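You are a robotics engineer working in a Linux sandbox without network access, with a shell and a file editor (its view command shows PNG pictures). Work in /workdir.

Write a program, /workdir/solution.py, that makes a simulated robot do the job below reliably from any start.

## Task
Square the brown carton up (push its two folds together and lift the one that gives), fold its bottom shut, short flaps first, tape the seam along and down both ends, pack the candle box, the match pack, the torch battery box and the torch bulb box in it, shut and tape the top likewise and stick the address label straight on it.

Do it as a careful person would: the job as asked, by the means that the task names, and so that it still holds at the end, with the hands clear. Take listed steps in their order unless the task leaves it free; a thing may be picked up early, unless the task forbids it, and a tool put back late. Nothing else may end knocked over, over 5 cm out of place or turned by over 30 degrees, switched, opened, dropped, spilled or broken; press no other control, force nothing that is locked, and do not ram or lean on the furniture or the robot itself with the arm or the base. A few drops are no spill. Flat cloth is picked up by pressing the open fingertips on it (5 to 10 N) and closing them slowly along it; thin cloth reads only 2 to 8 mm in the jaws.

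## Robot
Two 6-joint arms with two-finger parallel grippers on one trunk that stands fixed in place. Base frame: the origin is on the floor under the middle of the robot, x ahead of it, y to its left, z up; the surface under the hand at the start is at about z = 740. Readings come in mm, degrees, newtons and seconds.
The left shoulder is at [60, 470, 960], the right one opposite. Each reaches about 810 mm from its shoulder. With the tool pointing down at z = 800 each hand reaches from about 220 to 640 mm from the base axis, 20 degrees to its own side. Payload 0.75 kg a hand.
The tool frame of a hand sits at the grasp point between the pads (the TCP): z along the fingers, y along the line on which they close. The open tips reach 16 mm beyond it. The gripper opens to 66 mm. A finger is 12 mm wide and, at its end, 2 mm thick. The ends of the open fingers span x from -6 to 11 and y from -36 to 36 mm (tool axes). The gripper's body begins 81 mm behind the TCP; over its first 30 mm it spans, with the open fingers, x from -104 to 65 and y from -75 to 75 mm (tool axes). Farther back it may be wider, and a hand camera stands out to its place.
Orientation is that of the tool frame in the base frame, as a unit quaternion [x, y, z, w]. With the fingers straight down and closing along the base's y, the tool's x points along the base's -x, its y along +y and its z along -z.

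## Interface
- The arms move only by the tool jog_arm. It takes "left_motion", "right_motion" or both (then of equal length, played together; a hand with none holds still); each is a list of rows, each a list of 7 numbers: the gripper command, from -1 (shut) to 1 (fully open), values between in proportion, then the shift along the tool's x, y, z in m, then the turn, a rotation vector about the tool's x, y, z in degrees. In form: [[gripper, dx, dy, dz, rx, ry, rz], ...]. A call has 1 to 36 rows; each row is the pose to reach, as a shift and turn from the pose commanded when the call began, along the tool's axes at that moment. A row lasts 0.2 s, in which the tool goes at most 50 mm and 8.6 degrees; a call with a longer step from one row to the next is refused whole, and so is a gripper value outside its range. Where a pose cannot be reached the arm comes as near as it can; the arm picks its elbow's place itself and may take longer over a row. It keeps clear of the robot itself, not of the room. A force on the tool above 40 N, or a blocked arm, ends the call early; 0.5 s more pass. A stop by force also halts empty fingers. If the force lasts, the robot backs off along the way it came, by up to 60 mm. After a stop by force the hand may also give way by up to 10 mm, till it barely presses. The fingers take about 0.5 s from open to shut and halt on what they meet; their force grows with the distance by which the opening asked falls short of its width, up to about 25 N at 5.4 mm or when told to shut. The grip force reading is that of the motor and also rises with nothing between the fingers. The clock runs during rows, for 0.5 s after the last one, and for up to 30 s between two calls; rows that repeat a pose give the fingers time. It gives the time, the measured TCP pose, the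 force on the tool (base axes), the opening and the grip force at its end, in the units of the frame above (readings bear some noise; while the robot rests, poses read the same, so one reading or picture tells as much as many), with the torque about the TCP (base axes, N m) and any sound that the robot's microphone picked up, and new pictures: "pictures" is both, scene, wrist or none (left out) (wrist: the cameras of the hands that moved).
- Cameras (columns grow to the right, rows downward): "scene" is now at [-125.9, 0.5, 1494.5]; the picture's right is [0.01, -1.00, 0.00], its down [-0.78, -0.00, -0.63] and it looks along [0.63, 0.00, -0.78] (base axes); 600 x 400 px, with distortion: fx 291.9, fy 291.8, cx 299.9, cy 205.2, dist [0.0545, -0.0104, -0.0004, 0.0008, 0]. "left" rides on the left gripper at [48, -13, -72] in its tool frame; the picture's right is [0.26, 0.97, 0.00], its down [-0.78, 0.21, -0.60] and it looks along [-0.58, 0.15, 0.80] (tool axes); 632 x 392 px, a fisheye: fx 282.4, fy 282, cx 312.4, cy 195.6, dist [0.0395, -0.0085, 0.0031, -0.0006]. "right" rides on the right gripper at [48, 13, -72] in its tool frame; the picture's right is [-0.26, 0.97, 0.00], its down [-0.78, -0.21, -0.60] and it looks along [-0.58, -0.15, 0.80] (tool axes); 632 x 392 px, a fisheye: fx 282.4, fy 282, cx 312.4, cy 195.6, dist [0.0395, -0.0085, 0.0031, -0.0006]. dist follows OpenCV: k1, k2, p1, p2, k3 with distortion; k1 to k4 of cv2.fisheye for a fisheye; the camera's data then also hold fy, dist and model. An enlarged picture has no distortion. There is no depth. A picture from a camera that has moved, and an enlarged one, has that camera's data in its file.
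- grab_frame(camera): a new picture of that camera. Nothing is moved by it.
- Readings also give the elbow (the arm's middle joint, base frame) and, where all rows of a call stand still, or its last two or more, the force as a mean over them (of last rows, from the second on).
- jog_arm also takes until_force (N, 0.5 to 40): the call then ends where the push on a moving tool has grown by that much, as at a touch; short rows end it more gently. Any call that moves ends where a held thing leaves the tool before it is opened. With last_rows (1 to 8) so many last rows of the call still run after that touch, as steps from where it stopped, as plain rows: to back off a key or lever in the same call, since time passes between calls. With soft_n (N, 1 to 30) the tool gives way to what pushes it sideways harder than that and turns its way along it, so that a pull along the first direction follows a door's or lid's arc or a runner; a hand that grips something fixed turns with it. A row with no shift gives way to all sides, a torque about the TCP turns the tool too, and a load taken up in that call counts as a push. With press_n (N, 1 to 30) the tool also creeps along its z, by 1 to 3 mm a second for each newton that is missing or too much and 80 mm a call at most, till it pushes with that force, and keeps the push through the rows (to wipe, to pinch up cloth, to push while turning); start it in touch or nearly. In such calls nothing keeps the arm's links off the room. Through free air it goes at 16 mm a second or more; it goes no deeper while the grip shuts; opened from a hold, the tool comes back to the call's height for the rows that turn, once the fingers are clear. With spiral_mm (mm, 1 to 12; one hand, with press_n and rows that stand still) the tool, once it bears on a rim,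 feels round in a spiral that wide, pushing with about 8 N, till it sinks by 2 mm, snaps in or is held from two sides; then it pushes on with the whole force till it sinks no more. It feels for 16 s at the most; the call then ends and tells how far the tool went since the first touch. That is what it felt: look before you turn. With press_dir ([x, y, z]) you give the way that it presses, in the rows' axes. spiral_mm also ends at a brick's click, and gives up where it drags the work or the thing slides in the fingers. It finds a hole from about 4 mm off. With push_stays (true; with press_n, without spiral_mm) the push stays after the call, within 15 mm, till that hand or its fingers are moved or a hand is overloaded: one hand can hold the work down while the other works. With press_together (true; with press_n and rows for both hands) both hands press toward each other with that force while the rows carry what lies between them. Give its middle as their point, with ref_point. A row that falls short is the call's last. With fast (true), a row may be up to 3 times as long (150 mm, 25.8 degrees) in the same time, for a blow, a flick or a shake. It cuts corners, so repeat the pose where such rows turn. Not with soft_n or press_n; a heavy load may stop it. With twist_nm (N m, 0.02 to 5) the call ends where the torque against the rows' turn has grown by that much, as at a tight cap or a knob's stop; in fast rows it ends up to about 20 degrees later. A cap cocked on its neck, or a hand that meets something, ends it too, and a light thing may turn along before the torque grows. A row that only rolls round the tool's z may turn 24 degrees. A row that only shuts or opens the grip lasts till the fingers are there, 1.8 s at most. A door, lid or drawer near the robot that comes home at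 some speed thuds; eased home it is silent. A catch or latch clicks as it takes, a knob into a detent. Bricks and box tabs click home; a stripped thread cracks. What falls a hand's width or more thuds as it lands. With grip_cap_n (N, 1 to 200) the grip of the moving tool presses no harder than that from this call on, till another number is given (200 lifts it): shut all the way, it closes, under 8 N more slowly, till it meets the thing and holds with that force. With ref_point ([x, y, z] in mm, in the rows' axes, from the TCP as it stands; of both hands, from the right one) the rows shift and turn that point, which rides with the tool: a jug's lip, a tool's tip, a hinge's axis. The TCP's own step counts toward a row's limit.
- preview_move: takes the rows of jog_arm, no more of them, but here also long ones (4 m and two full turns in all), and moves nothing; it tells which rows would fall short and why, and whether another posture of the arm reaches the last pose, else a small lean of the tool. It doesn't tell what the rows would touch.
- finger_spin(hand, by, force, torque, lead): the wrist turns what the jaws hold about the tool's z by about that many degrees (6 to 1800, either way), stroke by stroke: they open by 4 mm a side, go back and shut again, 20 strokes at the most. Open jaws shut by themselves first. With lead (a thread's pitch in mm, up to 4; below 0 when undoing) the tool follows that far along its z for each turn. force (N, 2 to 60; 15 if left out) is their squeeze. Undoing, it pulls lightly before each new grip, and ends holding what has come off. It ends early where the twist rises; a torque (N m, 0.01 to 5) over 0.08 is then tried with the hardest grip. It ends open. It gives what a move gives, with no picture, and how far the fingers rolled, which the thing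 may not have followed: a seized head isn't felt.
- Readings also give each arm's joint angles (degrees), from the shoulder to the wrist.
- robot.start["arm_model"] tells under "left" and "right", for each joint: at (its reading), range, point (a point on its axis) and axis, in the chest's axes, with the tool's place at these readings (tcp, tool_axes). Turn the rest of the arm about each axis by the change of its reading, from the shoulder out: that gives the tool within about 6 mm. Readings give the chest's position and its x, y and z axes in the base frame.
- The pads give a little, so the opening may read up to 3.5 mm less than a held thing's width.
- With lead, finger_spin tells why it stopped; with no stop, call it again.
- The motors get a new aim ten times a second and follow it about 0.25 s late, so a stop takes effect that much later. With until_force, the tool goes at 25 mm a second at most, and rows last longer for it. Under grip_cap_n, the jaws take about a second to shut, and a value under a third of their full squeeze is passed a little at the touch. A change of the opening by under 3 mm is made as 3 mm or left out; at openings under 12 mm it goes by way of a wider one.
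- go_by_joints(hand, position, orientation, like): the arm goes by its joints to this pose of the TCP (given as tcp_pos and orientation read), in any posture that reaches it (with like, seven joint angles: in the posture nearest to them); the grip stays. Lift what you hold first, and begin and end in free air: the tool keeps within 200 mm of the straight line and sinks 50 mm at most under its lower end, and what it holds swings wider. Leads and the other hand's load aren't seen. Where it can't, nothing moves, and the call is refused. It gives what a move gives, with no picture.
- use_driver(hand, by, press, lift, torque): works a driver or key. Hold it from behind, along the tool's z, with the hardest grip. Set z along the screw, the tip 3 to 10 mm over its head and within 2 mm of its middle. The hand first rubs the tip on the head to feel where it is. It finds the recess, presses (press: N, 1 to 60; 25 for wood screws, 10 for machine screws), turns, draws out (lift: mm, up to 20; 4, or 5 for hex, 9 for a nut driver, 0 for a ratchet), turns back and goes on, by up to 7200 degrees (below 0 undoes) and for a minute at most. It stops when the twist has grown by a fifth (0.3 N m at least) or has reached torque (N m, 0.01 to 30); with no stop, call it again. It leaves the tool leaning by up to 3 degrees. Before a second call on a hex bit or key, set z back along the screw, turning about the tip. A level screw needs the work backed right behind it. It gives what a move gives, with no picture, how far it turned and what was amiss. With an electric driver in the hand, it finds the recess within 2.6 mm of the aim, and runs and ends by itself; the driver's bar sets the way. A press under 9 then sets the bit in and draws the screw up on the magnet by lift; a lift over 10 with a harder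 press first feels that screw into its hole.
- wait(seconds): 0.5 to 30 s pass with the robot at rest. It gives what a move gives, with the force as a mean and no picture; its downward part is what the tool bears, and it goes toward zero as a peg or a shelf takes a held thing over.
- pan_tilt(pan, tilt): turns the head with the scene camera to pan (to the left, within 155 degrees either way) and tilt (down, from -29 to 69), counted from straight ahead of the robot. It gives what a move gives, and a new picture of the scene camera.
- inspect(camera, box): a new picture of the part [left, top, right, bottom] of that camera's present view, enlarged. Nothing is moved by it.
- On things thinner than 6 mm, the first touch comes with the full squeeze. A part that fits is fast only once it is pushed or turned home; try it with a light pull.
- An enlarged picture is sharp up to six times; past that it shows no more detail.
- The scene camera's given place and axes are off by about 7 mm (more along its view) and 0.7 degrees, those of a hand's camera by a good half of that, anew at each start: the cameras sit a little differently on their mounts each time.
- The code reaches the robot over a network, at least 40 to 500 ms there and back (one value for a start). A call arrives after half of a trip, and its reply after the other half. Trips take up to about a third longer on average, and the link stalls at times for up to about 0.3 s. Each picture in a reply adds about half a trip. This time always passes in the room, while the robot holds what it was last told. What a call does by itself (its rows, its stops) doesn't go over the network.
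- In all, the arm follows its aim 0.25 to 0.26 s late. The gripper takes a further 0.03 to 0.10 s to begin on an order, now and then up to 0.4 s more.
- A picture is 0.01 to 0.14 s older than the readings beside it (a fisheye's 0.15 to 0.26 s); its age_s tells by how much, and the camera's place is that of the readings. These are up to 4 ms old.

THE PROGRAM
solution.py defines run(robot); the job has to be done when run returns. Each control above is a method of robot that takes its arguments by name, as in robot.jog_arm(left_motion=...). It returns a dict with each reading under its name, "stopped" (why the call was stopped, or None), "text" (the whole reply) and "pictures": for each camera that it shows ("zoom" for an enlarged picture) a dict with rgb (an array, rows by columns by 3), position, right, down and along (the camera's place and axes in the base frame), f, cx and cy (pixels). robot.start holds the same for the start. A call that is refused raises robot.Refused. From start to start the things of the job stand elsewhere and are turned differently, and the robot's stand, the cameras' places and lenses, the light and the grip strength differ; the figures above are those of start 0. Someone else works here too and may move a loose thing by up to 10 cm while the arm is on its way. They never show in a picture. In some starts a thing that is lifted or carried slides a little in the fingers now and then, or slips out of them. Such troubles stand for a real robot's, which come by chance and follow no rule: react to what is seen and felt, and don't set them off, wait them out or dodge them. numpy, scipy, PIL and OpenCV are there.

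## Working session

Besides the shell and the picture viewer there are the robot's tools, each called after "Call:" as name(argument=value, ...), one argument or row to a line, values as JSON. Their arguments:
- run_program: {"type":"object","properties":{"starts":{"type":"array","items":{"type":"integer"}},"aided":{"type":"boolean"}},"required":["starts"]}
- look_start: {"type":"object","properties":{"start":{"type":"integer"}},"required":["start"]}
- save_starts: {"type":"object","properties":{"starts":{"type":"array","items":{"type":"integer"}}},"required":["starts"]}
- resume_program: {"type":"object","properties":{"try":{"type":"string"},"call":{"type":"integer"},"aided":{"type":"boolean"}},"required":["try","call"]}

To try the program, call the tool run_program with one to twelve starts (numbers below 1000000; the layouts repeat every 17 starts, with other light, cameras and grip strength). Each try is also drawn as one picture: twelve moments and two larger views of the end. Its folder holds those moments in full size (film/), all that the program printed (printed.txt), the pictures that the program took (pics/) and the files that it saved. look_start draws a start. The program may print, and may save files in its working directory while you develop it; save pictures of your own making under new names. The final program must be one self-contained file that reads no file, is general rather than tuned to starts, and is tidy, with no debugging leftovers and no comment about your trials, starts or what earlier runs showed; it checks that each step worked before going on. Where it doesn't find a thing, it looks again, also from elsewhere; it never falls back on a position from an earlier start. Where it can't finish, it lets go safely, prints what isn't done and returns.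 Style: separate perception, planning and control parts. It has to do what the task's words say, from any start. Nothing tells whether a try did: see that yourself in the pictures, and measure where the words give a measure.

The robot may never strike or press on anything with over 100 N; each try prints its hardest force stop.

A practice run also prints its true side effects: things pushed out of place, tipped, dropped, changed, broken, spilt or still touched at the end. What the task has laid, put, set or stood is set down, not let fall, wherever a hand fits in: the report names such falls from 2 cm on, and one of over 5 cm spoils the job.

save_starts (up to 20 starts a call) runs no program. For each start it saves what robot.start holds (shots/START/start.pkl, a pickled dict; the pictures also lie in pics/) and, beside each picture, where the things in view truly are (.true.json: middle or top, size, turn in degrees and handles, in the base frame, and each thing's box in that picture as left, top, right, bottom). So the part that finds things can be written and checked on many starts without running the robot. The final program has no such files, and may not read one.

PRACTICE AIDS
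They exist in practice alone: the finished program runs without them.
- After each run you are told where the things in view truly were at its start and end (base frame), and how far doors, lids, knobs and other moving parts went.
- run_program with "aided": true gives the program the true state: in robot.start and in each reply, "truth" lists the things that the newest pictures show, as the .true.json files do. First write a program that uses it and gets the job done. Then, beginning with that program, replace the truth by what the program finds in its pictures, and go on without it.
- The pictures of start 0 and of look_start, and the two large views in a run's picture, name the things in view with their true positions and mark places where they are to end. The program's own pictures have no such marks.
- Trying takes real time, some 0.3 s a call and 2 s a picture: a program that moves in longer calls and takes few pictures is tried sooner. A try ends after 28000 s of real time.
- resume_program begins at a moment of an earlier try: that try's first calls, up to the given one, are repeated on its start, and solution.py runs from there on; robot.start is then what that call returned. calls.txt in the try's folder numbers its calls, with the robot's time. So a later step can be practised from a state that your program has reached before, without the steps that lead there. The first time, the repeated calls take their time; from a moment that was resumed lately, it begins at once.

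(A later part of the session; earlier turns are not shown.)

```bash
cd /workdir && cat src/20_control.py
```

```text
# ------------------------------------------------------------------- control

ROWS_PER_CALL, ROW_MM, ROW_DEGREES = 36, 48, 8.3
BOX_GRIP, FULL_GRIP = 14, 200   # N
JOINT_FRICTION = 5              # N that the force reading shows while a hand sinks through free air
PARKED = {'left': (vec(340, 400, 1040), tilt(-20, 25)), 'right': (vec(340, -520, 1040), tilt(10, 25))}


def blend(a, b, share):
    """The pose a share of the way from a to b."""
    turn = Rotation.from_rotvec(rotvec(a[1].T @ b[1]) * share, degrees=True).as_matrix()
    return a[0] + (b[0] - a[0]) * share, a[1] @ turn


def steps_between(a, b, mm, degrees):
    return max(1, int(np.ceil(max(np.linalg.norm(b[0] - a[0]) / mm,
                                  np.linalg.norm(rotvec(a[1].T @ b[1])) / degrees) - 1e-6)))


class Arm:
    """One arm: where it is read to be (reading) and truly is (pose), where it is meant to be (goal)
    and what it was last told (order)."""

    def __init__(self, side, reply):
        self.side = side
        self.offsets = np.zeros(6)      # true joint angles less their readings
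        self.read(reply)
        self.sliding, self.trim = np.zeros(6), np.zeros(6)
        self.goal = self.pose
        self.order = forward(side, self.q + trailing(self.q, self.sliding))
        self.grip = 1. if self.width > 60 else -1.
        self.push = None        # (force, point of the tool) to keep up while moving in contact
        self.lead = np.zeros(3)     # how far the goal is put ahead to make up for a load

    def read(self, reply):
        get = lambda name: np.array(reply[f'{self.side}_{name}'], float)
        self.reading = get('tcp_pos'), Rotation.from_quat(get('orientation')).as_matrix()
        self.q = inverse(self.side, self.reading, np.delete(get('joint angles'), 2)) + self.offsets
        self.pose = forward(self.side, self.q)
        self.force, self.width = get('force'), float(get('width'))

    def correct(self, offsets):
        self.offsets, self.q = self.offsets + offsets, self.q + offsets
        self.goal = self.pose = forward(self.side, self.q)

    def point(self, offset=TIP):
        """Where the fingertips, or another point of the tool, are."""
        return self.pose[0] + self.pose[1] @ offset

    def error(self):
        return self.pose[0] - self.goal[0]

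    def orders(self, poses):
        """Commands that make the joints, which trail them, pass through these poses."""
        q, result = inverse(self.side, self.goal, self.q), []
        for pose in poses:
            before, q = q, inverse(self.side, pose, q)
            self.sliding = np.clip(self.sliding + (q - before) / .15, -1, 1)
            led = q - self.offsets + trailing(q, self.sliding) + self.trim
            if self.push:
                led += giving(self.side, q, *self.push)
            result.append(forward(self.side, np.clip(led, LOWEST - 2, HIGHEST)))
        return result

    def learn(self):
        """After a move through free air: takes what is left of the error into the trim."""
        miss = inverse(self.side, self.goal, self.q) - self.q
        if abs(self.q[4]) < 15:
            miss[[3, 5]] = 0
        self.trim = np.clip(self.trim + .6 * miss, -1.5, 1.5)

    def rest(self):
        """The robot has made the measured pose its command."""
        self.goal, self.order = self.pose, self.reading
        self.sliding = np.zeros(6)

    def swing(self, pose, start=None, count=12):
        """Poses along a straight line to a pose, with the wrist joints turning evenly."""
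        q0 = self.q if start is None else start
        q1, p0 = postures(self.side, pose)[0], forward(self.side, q0)[0]
        return [(p0 + (pose[0] - p0) * k, forward(self.side, q0 + (q1 - q0) * k)[1])
                for k in np.linspace(0, 1, count + 1)[1:]]

    def way_over(self, pose, height):
        """Poses that rise to a height and swing to above a pose."""
        up = raised(self.side, self.pose, height)
        return [up, *self.swing(raised(self.side, pose, height), inverse(self.side, up, self.q))]


class Control:
    """Moves both arms along paths. A waypoint is (position, axes) or (position, axes, grip)."""

    def __init__(self, robot):
        self.robot = robot
        self.left, self.right = Arm('left', robot.start), Arm('right', robot.start)

    def other(self, arm):
        return self.right if arm is self.left else self.left

    def call(self, name, **arguments):
        reply = getattr(self.robot, name)(**arguments)
        self.left.read(reply)
        self.right.read(reply)
        return reply

    def send(self, rows, **options):
        """Sends commanded poses, {arm: [(position, axes, grip)]}; returns why they were cut short, or None."""
        count = len(next(iter(rows.values())))
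        for first in range(0, count, ROWS_PER_CALL):
            motions = {}
            for arm, poses in rows.items():
                p0, R0 = arm.order
                motions[arm.side + '_motion'] = [
                    [float(x) for x in (grip, *(R0.T @ (p - p0) / 1000), *rotvec(R0.T @ R))]
                    for p, R, grip in poses[first:first + ROWS_PER_CALL]]
            reply = self.call('jog_arm', **motions, pictures='none', **options)
            for arm, poses in rows.items():
                *arm.order, arm.grip = poses[first:first + ROWS_PER_CALL][-1]
            cut = reply['stopped'] or ('out of reach' if 'short by' in reply['text'] else None)
            if cut or 'press_n' in options:
                for arm in rows:
                    arm.rest()
            if cut:
                return cut
        return None

    @staticmethod
    def sample(paths, starts, mm, degrees):
        """Divides paths of equally many waypoints into steps that the arms take together."""
        result, now = {arm: [] for arm in paths}, {arm: (*starts[arm], arm.grip) for arm in paths}
        for waypoints in zip(*paths.values()):
            count = max(steps_between(now[arm], to, mm, degrees) for arm, to in zip(paths, waypoints))
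            for arm, to in zip(paths, waypoints):
                grip = to[2] if len(to) > 2 else now[arm][2]
                result[arm] += [(*blend(now[arm], to, (k + 1) / count), grip) for k in range(count)]
                now[arm] = (to[0], to[1], grip)
        return result

    def move(self, paths, speed=25, turn=6, free=True, pause=0, **options):
        """Follows {arm: waypoints} at so many mm and degrees a row. In free air (free) the arms' trim
        is learnt; otherwise it is kept, and a goal inside a thing presses on it like a spring."""
        if free:
            for arm in paths:
                arm.goal, arm.push, arm.lead = arm.pose, None, np.zeros(3)
        wanted = self.sample(paths, {arm: arm.goal for arm in paths}, speed, turn)
        orders = {arm: [(*order, step[2]) for order, step in zip(arm.orders(steps), steps)]
                  for arm, steps in wanted.items()}
        rows = self.sample(orders, {arm: arm.order for arm in paths}, ROW_MM, ROW_DEGREES)
        for arm, steps in wanted.items():
            arm.goal = steps[-1][:2]
        cut = self.send({arm: poses + poses[-1:] * pause for arm, poses in rows.items()}, **options)
        if free and not cut:
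            for arm in paths:
                arm.learn()
        return cut

    def reach(self, paths, within=2.5, **options):
        """Moves through free air and corrects until the arms are read to be at the last waypoints."""
        for attempt in range(4):
            cut = self.move(paths, **options)
            paths = {arm: path[-1:] for arm, path in paths.items()}
            miss = max(np.linalg.norm(arm.pose[0] - path[0][0]) for arm, path in paths.items())
            if cut or miss < within or (attempt == 0 and miss > 35):
                break
        if miss > within + 12:
            raise Failed(f'an arm stayed {miss:.0f} mm off its place ({cut})')

    def go(self, paths, **options):
        """A move that must not be cut short."""
        cut = self.move(paths, **options)
        if cut:
            raise Failed(f'a move was cut short: {cut}')

    def travel(self, arm, pose, height, grip=None):
        """Rises to a height, swings over and comes down to a pose, unless the hand is about there."""
        grip = arm.grip if grip is None else grip
        if steps_between(arm.pose, pose, 25, 15) == 1:
            return self.go({arm: [(*pose[:2], grip)]})
        up, *over = arm.way_over(pose, height)
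        return self.go({arm: [up, *[(*step, grip) for step in over], pose[:2]]}, speed=35, turn=8)

    @staticmethod
    def is_parked(arm):
        return np.linalg.norm(arm.pose[0] - PARKED[arm.side][0]) < 30

    def park(self, *arms, height=1040):
        """Takes hands out of the way and out of the head camera's view."""
        for arm in arms:
            if not self.is_parked(arm):
                self.travel(arm, PARKED[arm.side], height)

    def lift_off(self, arm, by):
        """Ends a push and withdraws."""
        self.go({arm: [shifted(arm.pose, by)]}, speed=15)

    def track(self, poses, **options):
        """Moves {arm: pose} against a load, leading each arm by what it has lagged so far."""
        for arm in poses:
            arm.lead = np.clip(.4 * arm.lead - .6 * arm.error(), -14, 14)
        self.go({arm: [shifted(pose, arm.lead)] for arm, pose in poses.items()}, free=False, **options)

    def shift(self, arm, by, **options):
        return self.move({arm: [shifted(arm.goal, by)]}, **options)

    def grip(self, arm, value, rows=3, **options):
        return self.send({arm: [(*arm.order, value)] * rows}, **options)

    def press(self, arm, force, limit=30):
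        """Lowers the fingertips in small steps until they bear on something, and leans on it with this force."""
        unloaded = max(arm.force[2], JOINT_FRICTION)
        for _ in range(limit // 2):
            self.go({arm: [shifted(arm.goal, Z * -2)]}, free=False); log('      press', ii(arm.pose[0]), ii(arm.error()), ii(arm.force))
            if arm.force[2] > unloaded + 6:
                arm.goal = arm.pose
                return self.lean(arm, force)
        raise Failed(f'the {arm.side} fingers met nothing to press on')

    def lean(self, arm, force):
        arm.push = -force * Z, TIP
        self.go({arm: [arm.goal]}, free=False); arms('lean %d' % force, arm)

    def settle(self, arm):
        """In free air: renews the robot's command, which a press of its own leaves unknown."""
        p, R = arm.order
        self.call('go_by_joints', hand=arm.side, position=p.tolist(), orientation=Rotation.from_matrix(R).as_quat().tolist(),
                  like=np.insert(arm.q, 2, 0).tolist())

    def pinch(self, arm):
        """Shuts the jaws; returns whether they hold card."""
        self.grip(arm, -1, 5, grip_cap_n=FULL_GRIP); arms('pinch', arm)
        return 1 < arm.width < 9

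    def creep(self, arm, direction, limit, offset=TIP, step=3, stall=4.5):
        """Steps along a direction until a point of the tool lags its goal; returns whether it did."""
        lag, before = 0, arm.point(offset) @ direction
        for _ in range(int((limit + stall) / step) + 1):
            if self.shift(arm, direction * step, free=False):
                return True
            now = arm.point(offset) @ direction
            lag, before = max(0, lag + .87 * step - (now - before)), now
            if lag > stall:
                return True
        return False
```

```bash
cd /workdir && cat src/30_things.py src/32_fit.py src/33_calibrate.py
```

```text
# -------------------------------------------------------------------- things

TABLE = 740.
FLAP = 80.                          # from a flap's crease to its edge
HALF_LONG, HALF_WIDE = 117., 82.    # from the carton's middle to the creases of its short and long flaps
BOTTOM_UP, UPRIGHT = 182., 103.     # height of the upper long creases when it stands on its flaps or its bottom
WALLS = {'left': (-1, 0), 'right': (1, 0), 'near': (0, -1), 'far': (0, 1)}
TUBE = 262.                         # length of the squared carton with its flaps


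class Frame:
    """A place on the table with a turn: s runs along e1, t along e2, which a carton's skew turns towards e1."""

    def __init__(self, centre, yaw, skew=0.):
        self.centre, self.yaw, self.skew = vec(centre[0], centre[1], TABLE), yaw, skew
        self.e1, self.e2 = heading(yaw), heading(yaw + 90 - skew)

    def at(self, s, t, height=0):
        return self.centre + s * self.e1 + t * self.e2 + height * Z

    def local(self, point):
        d = point - self.centre
        return vec(d @ self.e1, d @ self.e2, d[2])

    def crease(self, side, height):
        """For a standing carton: the middle of a wall's upper crease, and the ways out of and along that wall."""
        s, t = WALLS[side]
        along = self.e2 if s else self.e1
        out = np.cross(along, Z) * (s - t)
        return self.at(s * HALF_LONG, t * HALF_WIDE, height - 4 * abs(s)), out, along

    def is_near(self, other, mm, degrees):
        return np.linalg.norm(self.centre - other.centre) < mm and abs(wrap(self.yaw - other.yaw)) < degrees

    def towards(self, other, share):
        return Frame(self.centre + (other.centre - self.centre) * share, self.yaw + (other.yaw - self.yaw) * share)


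def on_flap(hinge, out, angle, radius, off=0):
    """A point beside a flap that is folded inward from upright by an angle; off counts from its outer face."""
    return hinge + radius * (Z * cos(angle) - out * sin(angle)) + off * (out * cos(angle) + Z * sin(angle))


LABEL = 76, 114, 75                 # its sides, and how high it lies on the feeder
BOXES = {'candle box': (50, 115, 36), 'torch bulb box': (40, 70, 34),
         'match pack': (52, 74, 30), 'torch battery box': (54, 60, 31)}


class Block:
    """An upright cuboid on the table: its frame and its size along e1, e2 and up."""

    def __init__(self, frame, size):
        self.frame, self.size = frame, vec(*size)

    def distance(self, points):
        """How far the nearest of these points is outside it."""
        d = points - self.frame.centre
        return np.max([abs(d @ self.frame.e1) - self.size[0] / 2, abs(d @ self.frame.e2) - self.size[1] / 2,
                       d[:, 2] - self.size[2]], axis=0).min()

    def corners(self, base=0):
        return np.array([self.frame.at(s * self.size[0], t * self.size[1], height)
                         for s, t, height in product((-.5, .5), (-.5, .5), (base, self.size[2]))])

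    def outline(self):
        return np.array([self.frame.at(s * self.size[0], t * self.size[1])
                         for s in np.linspace(-.5, .5, 5) for t in np.linspace(-.5, .5, 5)])

    def gap(self, other):
        return min(self.distance(other.outline()), other.distance(self.outline()))


BASE_PLATE = Block(Frame((-135, 0), 0), (600, 1600, 93))



# ------------------------------------------------ perception: fitting shapes

TABLE_TINT = vec(-.22, -.24)        # log(red / green), log(blue / green) of the table in white light
TINTS = {'blue': ((-9, -.3), (.12, 9)), 'green': ((-9, -.45), (-9, -.3)), 'red': ((.75, 9), (-.9, .4)),
         'yellow': ((-.05, .4), (-9, -1.1)), 'orange': ((.28, .75), (-9, -.8))}


class Camera:
    """The head camera as a picture's data give it, put right by the error of its mount."""

    def __init__(self, picture, mount):
        self.data = {name: value for name, value in picture.items() if name != 'rgb'}
        self.focus, self.middle = picture['f'], vec(picture['cx'], picture['cy'])
        self.place(mount)

    def place(self, mount):
        """The mount's error is a turn and a shift in the camera's own axes."""
        axes = np.column_stack([self.data[name] for name in ('right', 'down', 'along')])
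        self.origin = self.data['position'] + axes @ mount[3:]
        self.axes = axes @ Rotation.from_rotvec(mount[:3], degrees=True).as_matrix()

    def project(self, points):
        d = (points - self.origin) @ self.axes
        flat = d[..., :2] / d[..., 2:]
        if 'dist' in self.data:
            square = (flat ** 2).sum(axis=-1, keepdims=True).clip(max=2)
            flat = flat * (1 + self.data['dist'][0] * square + self.data['dist'][1] * square ** 2)
        return self.middle + self.focus * flat

    def on_level(self, pixels, height):
        """The points at a height above the table that pixels of an enlarged picture show."""
        rays = np.insert((pixels - self.middle) / self.focus, 2, 1, axis=-1) @ self.axes.T
        return self.origin + rays * (TABLE + height - self.origin[2]) / rays[..., 2:]

    def pixels_per_mm(self, point):
        return self.focus / ((point - self.origin) @ self.axes[:, 2])


class View(Camera):
    """An enlarged picture, freed of its colour cast."""

    def __init__(self, picture, mount, white):
        super().__init__(picture, mount)
        self.rgb = (cv2.GaussianBlur(np.float32(picture['rgb']), (0, 0), .9) + 1) / np.float32(white)
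        self.red, self.blue = (np.log(self.rgb[..., channel] / self.rgb[..., 1]) for channel in (0, 2))
        self.light = self.rgb.max(axis=2)               # 1 on the table
        self.colourful = self.light - self.rgb.min(axis=2)

    def tinted(self, red, blue):
        return (red[0] < self.red) & (self.red < red[1]) & (blue[0] < self.blue) & (self.blue < blue[1])

    def coloured(self, *names):
        return np.any([self.tinted(*TINTS[name]) for name in names], axis=0) & (self.colourful > .13)

    def table(self):
        return self.tinted((-.38, -.05), (-.42, -.12)) & (self.colourful > .05)

    def card(self):
        return self.tinted((.02, .5), (-.8, -.24)) & (self.red + self.blue < 0) & (self.colourful > .1)

    def white(self):
        return self.tinted((-.12, .12), (-.22, .15)) & (self.light > .85)

    def grey(self):
        """The robot and the label feeder."""
        return (self.colourful < .1) & (self.light < .85)

    def cover(self, bodies):
        """The pixels that convex bodies, each given by its corners, cover."""
        mask = np.zeros(self.light.shape, np.uint8)
        for body in bodies:
            cv2.fillConvexPoly(mask, cv2.convexHull(np.int32(self.project(body) * 16)), 1, shift=4)
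        return mask

    def outline(self, bodies, spacing=4):
        """Points of the bodies' joint outline, as weights of their corners, and the outward normals there."""
        corners = self.project(np.vstack(bodies))
        weights, normals, first, single = [], [], 0, np.eye(len(corners))
        for body in bodies:
            hull = cv2.convexHull(np.float32(corners[first:first + len(body)]), returnPoints=False)[:, 0] + first
            first += len(body)
            for a, b in zip(hull, np.roll(hull, -1)):
                edge = corners[b] - corners[a]
                count = int(np.linalg.norm(edge) / spacing + .7)
                shares = (np.arange(count) + .5) / max(count, 1)
                weights += list(np.outer(1 - shares, single[a]) + np.outer(shares, single[b]))
                normals += [unit((edge[1], -edge[0]))] * count if count else []
        weights, normals = np.array(weights), np.array(normals)
        free = across(1 - self.cover(bodies), weights @ corners, normals, vec(2, 5)).min(axis=1) > .9
        return weights[free], normals[free]


def across(image, pixels, normals, steps):
    """The image's values along short lines through these pixels."""
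    at = np.float32(pixels[:, None] + normals[:, None] * steps[:, None])
    return cv2.remap(np.float32(image), at[..., 0], at[..., 1], cv2.INTER_LINEAR)


class Fit:
    """Fits a shape, a function from numbers to convex bodies, to a picture. Of its pixels some show the
    thing's colours (inside), some what can only lie behind it (outside); the rest may hide it."""

    def __init__(self, view, shape, inside, outside):
        self.view, self.shape = view, shape
        self.inside, self.outside = np.float32(inside), np.float32(outside & ~inside)

    def slide(self, values):
        """The shift in pixels at which the shape covers the thing best, and how many pixels speak for it."""
        mask = self.view.cover(self.shape(values))
        wider = cv2.dilate(mask, np.ones((13, 13)))
        left, top, width, height = cv2.boundingRect(wider)
        if not width:
            return np.zeros(2), -np.inf
        stencil = np.float32(2. * mask - wider)[top:top + height, left:left + width]
        gain = np.pad(self.inside - self.outside, 60)
        _, best, _, corner = cv2.minMaxLoc(cv2.matchTemplate(gain, stencil, cv2.TM_CCORR))
        return vec(*corner) - 60 - (left, top), best

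    def edges(self, pixels, normals, reach):
        """How far along each normal the thing's edge lies, and whether there is one."""
        steps = np.arange(-reach - 4, reach + 5.)
        inner, outer = (cv2.blur(across(image, pixels, normals, steps), (3, 1)) for image in (self.inside, self.outside))
        strength = inner[:, 2:-6] * outer[:, 6:-2]
        best = np.argmax(strength * (1 - .3 * abs(steps[4:-4]) / reach), axis=1)
        near = strength ** 4 * (abs(np.arange(strength.shape[1]) - best[:, None]) <= 2) + 1e-12
        return near @ steps[4:-4] / near.sum(axis=1), strength.max(axis=1) > .35

    def refine(self, values, spread, reaches=(24, 24, 12, 12, 6, 4)):
        """Draws the outline onto the edges; spread tells how far each number may be off."""
        start = values = vec(*values)
        spread = vec(*spread)
        corners = lambda at: self.view.project(np.vstack(self.shape(at)))
        for reach in reaches:
            weights, normals = self.view.outline(self.shape(values))
            if not len(normals):
                break
            here = corners(values)
            gaps, found = self.edges(weights @ here, normals, reach)
            slopes = np.column_stack([((weights @ (corners(values + nudge) - here)) * normals).sum(axis=1) * 100
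                                      for nudge in np.diag(spread) / 100])
            step = np.zeros(len(values))
            for _ in range(4):
                trust = found / (1 + ((gaps - slopes @ step) / (reach / 3)) ** 2) / 20
                step = np.linalg.solve(slopes.T * trust @ slopes + np.eye(len(step)),
                                       slopes.T @ (trust * gaps) + (start - values) / spread)
            values = values + step * spread
        return values

    def quality(self, values):
        """How much of the outline lies on an edge, counting at least a third of it however much is hidden,
        and the share of the shape that shows its background."""
        bodies = self.shape(values)
        weights, normals = self.view.outline(bodies)
        if not len(normals):
            return 0., 1.
        pixels = weights @ self.view.project(np.vstack(bodies))
        gaps, found = self.edges(pixels, normals, 5)
        found &= abs(gaps) < 3.5
        in_sight = found | (across(self.inside + self.outside, pixels, normals, vec(-4, 4)).min(axis=1) > .9)
        return found.mean() / max(in_sight.mean(), 1 / 3), self.outside[self.view.cover(bodies) > 0].mean()


# --------------------------------------------------- perception: calibration

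FINGER_END = np.array([(x, y, z) for z, xs, ys in ((15, (-1, 8), (33, 34.8)), (-10, (-10, 12), (35.5, 45)))
                       for x in xs for y in ys])


def finger_ends(pose):
    return [pose[0] + (FINGER_END * (1, sign, 1)) @ pose[1].T for sign in (-1, 1)]


def end_of(mask, direction, depth):
    """The middle and the number of a mask's last pixels in a direction."""
    pixels = np.argwhere(mask)[:, ::-1]
    along = pixels @ direction
    last = pixels[along > along.max() - depth]
    return last.mean(axis=0), len(last)


def find_fingertips(view, pose):
    """Pixels of the open fingers' tips, {finger: pixel}, for those that stand out against their background."""
    grey, fingers, scale = view.grey(), finger_ends(pose), view.pixels_per_mm(pose[0])
    shift, _ = Fit(view, lambda _: fingers, grey, ~grey).slide(None)
    found = {}
    for index, finger in enumerate(fingers):
        finger = finger + view.axes[:, :2] @ shift / scale
        tip, model = view.project(finger[:4].mean(axis=0)), view.cover([finger]) > 0
        direction = unit(tip - view.project(finger[4:].mean(axis=0)))
        window = cv2.circle(np.zeros(grey.shape, np.uint8), np.int32(tip), int(20 * scale), 1, -1)
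        _, parts = cv2.connectedComponents(window * grey, connectivity=4)
        touched = parts[model & (parts > 0)]
        if len(touched) < 50 or min(*tip, *(grey.shape[::-1] - tip)) < 12 * scale:
            continue
        seen = parts == np.bincount(touched).argmax()
        miss = end_of(seen, direction, 4 * scale)[0] - end_of(model, direction, 4 * scale)[0]
        bulk = end_of(seen, direction, 10 * scale)[1] / end_of(model, direction, 10 * scale)[1]
        if np.linalg.norm(miss) < 10 * scale and .55 < bulk < 1.6:
            found[index] = tip + miss
    return found


def solve_calibration(sightings):
    """The camera's mount error and both arms' joint offsets that explain where the fingertips were seen.
    A sighting is (view, side, joint angles, finger, pixel). Also returns the misses that remain, in mm."""
    spread = np.r_[[.7] * 3, [9] * 3, [.6, .35, .35, 1.5, 1, 1.5] * 2]

    def misses(values):
        result = []
        for view, side, q, finger, pixel in sightings:
            view.place(values[:6])
            tip = finger_ends(forward(side, q + (values[6:12] if side == 'left' else values[12:])))[finger][:4].mean(axis=0)
            result.append((view.project(tip) - pixel) / view.pixels_per_mm(tip))
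        return np.array(result)

    values = least_squares(lambda values: np.r_[misses(values).ravel() / .7, values / spread],
                           np.zeros(18), loss='soft_l1', f_scale=1.5).x
    return values[:6], {'left': values[6:12], 'right': values[12:]}, np.linalg.norm(misses(values), axis=1)
```

```bash
cd /workdir && cat src/34_models.py src/35_eyes.py src/38_plan.py
```

```text
# ------------------------------------------------- perception: what is sought

def closed(mask, size=5):
    return cv2.morphologyEx(np.uint8(mask), cv2.MORPH_CLOSE, np.ones((size, size))) > 0


class Model:
    """How a thing looks. Its numbers are x, y, yaw and then those of its parts that move."""
    period, usual = 180, (400, 0, -80)      # the turn after which it looks the same; where a search sets out
    spread = 15, 15, 10
    least_outline = .65

    def mark(self, view):
        """Pixels of a colour that tells it from other things."""
        return self.inside(view)

    def outside(self, view):
        return view.table()


class BoxModel(Model):
    COLOURS = {'candle box': ('blue',), 'torch bulb box': ('green',),
               'match pack': ('yellow', 'orange', 'red'), 'torch battery box': ('red',)}

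    def __init__(self, name, gun):
        self.name, self.gun = name, gun

    def shape(self, values):
        return [Block(Frame(values, values[2]), BOXES[self.name]).corners()]

    def mark(self, view):
        gun = view.cover([Block(self.gun, (340, 160, 65)).corners()])
        return view.coloured(self.COLOURS[self.name][0]) & (gun == 0)

    def inside(self, view):
        return closed(view.coloured(*self.COLOURS[self.name]) | view.white(), 13)

    def outside(self, view):
        return view.table() | view.card()


class GunModel(Model):
    name, period, usual = 'tape gun', 360, (450, -600, 0)
    least_outline = .5

    def shape(self, values):
        gun = Frame(values, values[2])
        roll = [gun.at(38 + 54 * cos(a), 8.5 + 54 * sin(a), z) for a in range(0, 360, 15) for z in (4, 54)]
        return [np.array(roll), Block(Frame(gun.at(-86.5, -18.5), gun.yaw), (134, 22, 45)).corners(13)]

    def inside(self, view):
        return closed(view.coloured('red', 'orange'))


class LabelModel(Model):
    name, usual = 'address label', (540, 100, -85)

    def shape(self, values):
        return [Block(Frame(values, values[2]), LABEL).corners(LABEL[2] - .1)]

    def inside(self, view):
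        return closed(view.white())

    def outside(self, view):
        return view.grey() & ~closed(view.white(), 15)


class LyingModel(Model):
    """The carton on its front wall, whose middle is its place; then come how far its walls stand up
    and how far it is tipped over its left fold."""
    name, usual = 'carton', (390, -230, -80, 2, 0)

    def __init__(self, length=TUBE, play=(15, .5)):
        self.ends, self.spread = (-length / 2, length / 2), (15, 15, 10, *play)

    def shape(self, values):
        frame, s, z = Frame(values, values[2]), 160 * cos(values[3]), 160 * sin(values[3])
        section = (-117, 0), (-117, 5), (117, 0), (117 + s, z), (117 + s, z + 5), (s - 117, z + 5)
        return [np.array([frame.at(s, t, z + (s + 117) * sin(values[4])) for s, z in section for t in self.ends])]

    def inside(self, view):
        return closed(view.card() | view.coloured('orange'))

    def outside(self, view):
        return view.table() | view.white()


class StandingModel(LyingModel):
    """The carton on one end; after x, y and yaw come its skew and the angles of its upper flaps."""

    def __init__(self, height, play):
        self.height, self.spread = height, (15, 15, 10, *play)

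    def shape(self, values):
        frame = Frame(values, values[2], values[3])
        bodies = [Block(frame, (2 * HALF_LONG, 2 * HALF_WIDE, self.height)).corners()]
        for side, angle in zip(WALLS, values[4:]):
            crease, out, along = frame.crease(side, self.height)
            half = (HALF_WIDE if WALLS[side][0] else HALF_LONG) - 5
            bodies.append(np.array([on_flap(crease + aside * along, out, angle, radius, off)
                                    for aside, radius, off in product((-half, half), (0, FLAP), (-3, 0))]))
        return bodies


def search(view, model, values, turns):
    """The place and turn in this picture that suit the thing best."""
    fit, trials = Fit(view, model.shape, model.mark(view), model.outside(view)), []
    for turn in turns:
        trial = vec(*values) + np.eye(len(values))[2] * turn
        shift, score = fit.slide(trial)
        middle = np.vstack(model.shape(trial)).mean(axis=0)
        trial[:2] += (view.on_level(view.project(middle) + shift, middle[2] - TABLE) - middle)[:2]
        trials.append((score, trial))
    return [trial for _, trial in sorted(trials, key=lambda pair: -pair[0])]


def measure(view, model, trials):
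    """The thing's numbers, refined from the best of these trials; None if the picture does not bear them out."""
    fit = Fit(view, model.shape, model.inside(view), model.outside(view))
    results = [fit.refine(trial, model.spread) for trial in trials]
    qualities = [fit.quality(values) for values in results]
    best = np.argmax([outline - 3 * stray for outline, stray in qualities])
    values, (outline, stray) = results[best], qualities[best]
    covered = view.cover(model.shape(values)) > 0
    seen(view, model, values, outline, stray)
    if outline < model.least_outline or stray > .09 or model.mark(view)[covered].mean() < .15:
        return None
    return values


# -------------------------------------------------------- perception: looking

HEAD_TURNS = (-12, 52), (12, 46), (-36, 46)     # pan and tilt: the usual one, and others to look again from
TABLE_TOP = np.array(list(product((215, 680), (-860, 400), (TABLE,))))

# x, y, z and tilt of poses in which the head camera sees the fingertips and every joint turns a good deal.
SHOWN = {'left': ((420, 260, 885, -130, 20, 0), (330, 240, 935, -113, 75, -45), (265, 150, 1050, -150, 55, 0),
                  (250, 170, 1060, -95, 70, 0), (390, -60, 900, -115, 30, 0), (250, -103, 916, -141, 40, 0),
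                  (250, -200, 915, -107, 55, 0), (258, -190, 1050, -110, 75, 0)),
         'right': ((420, -480, 896, 140, 30, 0), (390, -500, 912, 75, 40, 0), (240, -430, 1040, 85, 60, 0),
                   (266, -245, 1047, 150, 40, 0), (420, -250, 900, 120, 25, 0), (280, -142, 925, 90, 40, -45),
                   (259, 59, 902, 127, 40, 0), (250, -20, 1060, 120, 75, -45))}


class Eyes:
    """Finds things with the head camera."""

    def __init__(self, control):
        self.control, self.mount, self.white = control, np.zeros(6), np.ones(3)
        self.turn(*HEAD_TURNS[0])
        view = self.look([TABLE_TOP], 0)
        table = view.tinted((-.35, -.07), (-.45, -.12)) & (view.light > 50)
        if table.mean() < .03:
            raise Failed('the table is not in sight')
        self.white = np.median(view.rgb[table], axis=0) / np.exp(np.insert(TABLE_TINT, 1, 0))

    def turn(self, pan, tilt):
        self.wide = Camera(self.control.call('pan_tilt', pan=pan, tilt=tilt)['pictures']['scene'], self.mount)

    def look(self, bodies, margin):
        """An enlarged picture of these bodies with so many millimetres round them."""
        points = np.vstack(bodies)
        pixels, size = self.wide.project(points), vec(600, 400)
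        extent = np.ptp(pixels, axis=0) + 2 * margin * self.wide.pixels_per_mm(points.mean(axis=0))
        half = size / 2 * np.clip((extent / size).max(), 1 / 6, 1)
        middle = np.clip((pixels.min(axis=0) + pixels.max(axis=0)) / 2, half, size - half)
        box = [int(round(x)) for x in (*(middle - half), *(middle + half))]
        return View(self.control.robot.inspect(camera='scene', box=box)['pictures']['zoom'], self.mount, self.white)

    def calibrate(self):
        """Shows the camera each hand in a number of poses, so that arms and camera come to agree."""
        arms, sightings = (self.control.left, self.control.right), []
        for arm in arms:
            for shown in SHOWN[arm.side]:
                path = [(*pose, 1) for pose in arm.swing((vec(*shown[:3]), tilt(*shown[3:])))]
                self.control.go({arm: path}, speed=45, turn=8, pause=1)
                view = self.look(finger_ends(arm.pose), 50)
                sightings += [(view, arm.side, arm.q, *tip) for tip in find_fingertips(view, arm.pose).items()]
            self.control.park(arm)
        self.mount, offsets, misses = solve_calibration(sightings)
        self.wide.place(self.mount)
        log('calibration', len(misses), np.median(misses).round(2), misses.max().round(1), self.mount, offsets['left'], offsets['right'])
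        for arm in arms:
            if sum(miss < 2.5 for miss, sighting in zip(misses, sightings) if sighting[1] == arm.side) < 7:
                raise Failed(f'the {arm.side} fingertips were not seen well enough')
            arm.correct(offsets[arm.side])

    def table_top(self):
        """The outline of the table, as far as it is seen."""
        view = self.look([TABLE_TOP], 0)
        top = cv2.morphologyEx(np.uint8(view.table() & (view.light > .6)), cv2.MORPH_OPEN, np.ones((5, 5)))
        _, parts, sizes, _ = cv2.connectedComponentsWithStats(top)
        large = (sizes[parts, cv2.CC_STAT_AREA] > top.sum() / 10) & (top > 0)
        return np.float32(view.on_level(cv2.convexHull(cv2.findNonZero(np.uint8(large)))[:, 0], 0)[:, :2])

    def check(self, model, expected):
        """The numbers of a thing that should be about as expected but may have been moved; None if it is not seen."""
        view = self.look(model.shape(expected), 45)
        values = measure(view, model, [vec(*expected), *search(view, model, expected, (0, -8, 8))[:1]])
        return self.around(model, expected, 150, range(-40, 41, 10)) if values is None else values

    def around(self, model, values, margin, turns):
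        values = search(self.look(model.shape(values), margin), model, values, turns)[0]
        view = self.look(model.shape(values), 45)
        return measure(view, model, search(view, model, values, turns)[:3])

    def find(self, model, expected=None, busy=()):
        """Finds a thing: where it is expected, then all over the table with the head turned and
        the hands that are not busy aside."""
        values = None if expected is None else self.check(model, expected)
        start = model.usual if expected is None else expected
        turns = range(-model.period // 2, model.period // 2, 10)
        for index, head in enumerate(HEAD_TURNS):
            if values is not None:
                break
            self.control.park(*[arm for arm in (self.control.right, self.control.left) if arm not in busy])
            if index:
                self.turn(*head)
            values = self.around(model, search(self.look([TABLE_TOP], 0), model, start, turns)[0], 90, turns)
            if index:
                self.turn(*HEAD_TURNS[0])
        if values is None:
            raise Failed(f'the {model.name} was not found')
        values[2] = start[2] + wrap(values[2] - start[2], model.period)
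        return values

# ------------------------------------------------------------------ planning

FINGERS = [(x, y * (35 + (16 - z) / 4), z) for x in (-8, 12) for y in (-1, 1) for z in (16, -4, -30, -55)]
PALM = [*product((-22, 22), (-75, -38, 0, 38, 75), (-81, -111)), *product((-104, -65), (-24, 24), (-81, -135)),
        *product((40, 65), (-30, 30), (-62, -111)), *product((-35, 35), (-35, 35), (-150, -200))]
HAND_POINTS = np.array(FINGERS + PALM, float)


def freedom(side, pose):
    """Degrees or millimetres that a pose leaves to the arm's limits."""
    return min(margin(postures(side, pose)[0]) - 6, ARM_REACH - stretch(side, pose), stretch(side, pose) - 215)


def clearance(side, pose, blocks):
    """How far the hand and the forearm stay from these blocks and from the robot's base plate."""
    wrist = pose[0] - HAND * pose[1][:, 2]
    q = postures(side, pose)[0] * MIRROR[side]
    forearm = rot(Z, q[0]) @ rot(Y, q[1] + q[2]) @ Z
    points = np.vstack([pose[0] + HAND_POINTS @ pose[1].T,
                        [wrist - k * forearm - 28 * Z for k in range(0, 301, 40)]])
    return min(block.distance(points) for block in [BASE_PLATE, *blocks])


class Grasp:
    """A way to take a box from above by its long sides. The hand leans along the box towards one end;
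    for more reach it may be turned or canted against the box, which the closing jaws then set straight."""

    def __init__(self, side, end, lean, roll=0, turn=0, cant=0):
        self.side, self.end, self.lean, self.roll, self.turn, self.cant = side, end, lean, roll, turn, cant

    def holding(self, box, turn=0, cant=0):
        R = tilt(box.frame.yaw + 90 * self.end + turn, self.lean) @ rot(X, cant) @ rot(Z, self.roll)
        return by_tip(box.frame.at(0, 0, box.size[2] - 22), R, (2.5, 0, 14))

    def taking(self, box):
        return self.holding(box, self.turn, self.cant)

    def cost(self):
        return abs(self.lean - 12) / 2 + abs(self.turn) + 2 * abs(self.cant) + self.roll / 30

    def fits(self, box):
        return box.size[0] / cos(self.turn) + 14 * sin(abs(self.turn)) + 20 * sin(abs(self.cant)) < 59

    def is_free(self, pose, blocks, room):
        return (all(freedom(self.side, shifted(pose, Z * up)) > 0 for up in (0, 70))
                and clearance(self.side, pose, blocks) > room)


def grasps(side):
    choices = product((1, -1), (12, 0, 22, 32, 42), (0, 180), (0, -11, 11, -22, 22, -32, 32), (0, -12, 12))
    return sorted((Grasp(side, *choice) for choice in choices), key=Grasp.cost)


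def plan_transfer(side, box, places, blocks):
    """The plainest grasp that takes a box to one of these places, and that place; or None."""
    for room in (10, 3):
        for grasp in grasps(side):
            if grasp.fits(box) and grasp.is_free(grasp.taking(box), blocks, room):
                for place in places:
                    if grasp.is_free(grasp.holding(Block(place, box.size)), blocks, room):
                        return grasp, place
    return None


def dragging(side, box):
    """The pose in which the shut fingertips rest on a box."""
    top = box.frame.at(0, 0, box.size[2])
    return by_tip(top, tilt(azimuth(top - SHOULDER[side]), 42))


# Across the middle of the carton, clear of the short flaps' sweep: s, t, height of the support, the hand's lean.
PACKING = {'torch bulb box': (-28, 0, 7, 8), 'candle box': (23, 0, 7, 8),
           'match pack': (4, -35, 43, 2), 'torch battery box': (4, 41, 43, 15)}
LOWER_LAYER = 'torch bulb box', 'candle box'


class Site:
    """Where on the table the work is done, and what stands about."""

    def __init__(self, table, feeder):
        self.table, self.feeder, self.boxes, self.carton = table, feeder, {}, None
        edge = next((x for x in range(200, 340) if self.on_table([(x, -300), (x, 80)], 0)), None)
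        if edge is None:
            raise Failed('the table is out of reach')
        # Both hands reach the standing carton here, and the gun can pass over it.
        self.work = Frame((max(355, edge + 95), -190), -43)
        self.blank = Frame((max(355, edge + 75), -235), -87)
        # Here the left hand leaves a box for the right one, pointing to the right shoulder.
        x = max(268, edge + 42)
        relay = vec(x, SHOULDER['right'][1] + np.sqrt(584 ** 2 - (x - SHOULDER['right'][0]) ** 2), 0)
        self.relay = Frame(relay, azimuth(relay - SHOULDER['right']) - 90)
        self.relay_zone = Block(self.relay, (110, 135, 200))
        self.zones = [self.relay_zone, Block(Frame((self.work.centre[0] + 10, -190), 0), (420, 380, 200))]

    def on_table(self, points, margin):
        return all(cv2.pointPolygonTest(self.table, (float(p[0]), float(p[1])), True) > margin for p in points)

    def blocks(self, *but):
        boxes = [box for name, box in self.boxes.items() if name not in but]
        return [self.feeder, *boxes, *(self.carton_blocks() if self.carton else [])]

    def carton_blocks(self):
        frame = self.carton or self.work
        return [Block(frame, (240, 170, UPRIGHT + FLAP)), Block(frame, (234, 280, 165))]

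    def at_relay(self):
        return [name for name, box in self.boxes.items() if np.linalg.norm(box.frame.centre - self.relay.centre) < 15]

    def relay_places(self, turns):
        return [Frame(self.relay.centre, self.relay.yaw + turn + half) for turn in turns for half in (0, 180)]

    def parking_places(self, name):
        """Free places for a box on the left, the farthest left first, with the box about in line with the left arm."""
        box, blocks, places = self.boxes[name], self.blocks(name), []
        for y, x, turn in product(range(380, 59, -20), range(260, 561, 20), (0, -30, 30, 60, 90)):
            place = Block(Frame((x, y), azimuth(vec(x, y, 0) - SHOULDER['left']) + 90 + turn), box.size)
            if (self.on_table(place.corners(), 12) and all(place.gap(zone) > 9 for zone in self.zones)
                    and all(place.gap(block) > 27 for block in blocks)):
                places += [place.frame, Frame((x, y), place.frame.yaw + 180)]
                if len(places) > 24:
                    break
        return places

    def plan_relay(self, name):
        return plan_transfer('left', self.boxes[name], self.relay_places((0, -10, 10)),
                             self.blocks(name, *self.at_relay()) + self.carton_blocks())

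    def plan_packing(self, name):
        box, options = self.boxes[name], [Grasp('right', end, PACKING[name][3]) for end in (1, -1)]
        return next((grasp for grasp in options if grasp.is_free(grasp.taking(box), self.blocks(name), 0)), None)

    def in_the_way(self):
        """The boxes that lie in a zone or that the standing carton would shut in; one may wait at the relay."""
        waiting = self.at_relay()
        names = [name for name, box in self.boxes.items()
                 if name not in waiting and any(box.gap(zone) < 0 for zone in self.zones)]
        names = names or [name for name in self.boxes if not self.plan_relay(name)]
        return names + [name for name in waiting if names or name not in LOWER_LAYER]

    def plan_clearing(self, name):
        """Takes a box to the left, or with the right hand to where the left one gets it."""
        box, blocks = self.boxes[name], self.blocks(name)
        plans = [(plan_transfer('left', box, self.parking_places(name), blocks), 0)]
        if not self.at_relay() and all(self.relay_zone.gap(block) > 0 for block in blocks):
            plans.append((plan_transfer('right', box, self.relay_places((0, -20, 20, -45, 45, 90)), blocks), 20))
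        plans = [(plan[0].cost() + detour, index, plan) for index, (plan, detour) in enumerate(plans) if plan]
        return min(plans)[2] if plans else None

    def plan_drag(self, name):
        """For a box that no hand can take: the side whose hand can slide it nearer, and the shift; or None."""
        box, blocks = self.boxes[name], self.blocks(name)
        for length, turn, side in product((90, 60, 35), (0, -20, 20, -40, 40, -60, 60), SHOULDER):
            shift = heading(azimuth(SHOULDER[side] - box.frame.centre) + turn) * length
            way = [Block(Frame(box.frame.centre + shift * k, box.frame.yaw), box.size) for k in np.linspace(0, 1, 7)]
            if all(freedom(side, shifted(dragging(side, step), Z * 30)) > 0 and clearance(side, dragging(side, step), blocks) > 5
                   and all(step.gap(block) >= min(10, box.gap(block)) for block in blocks) for step in way):
                return side, shift
        return None
```

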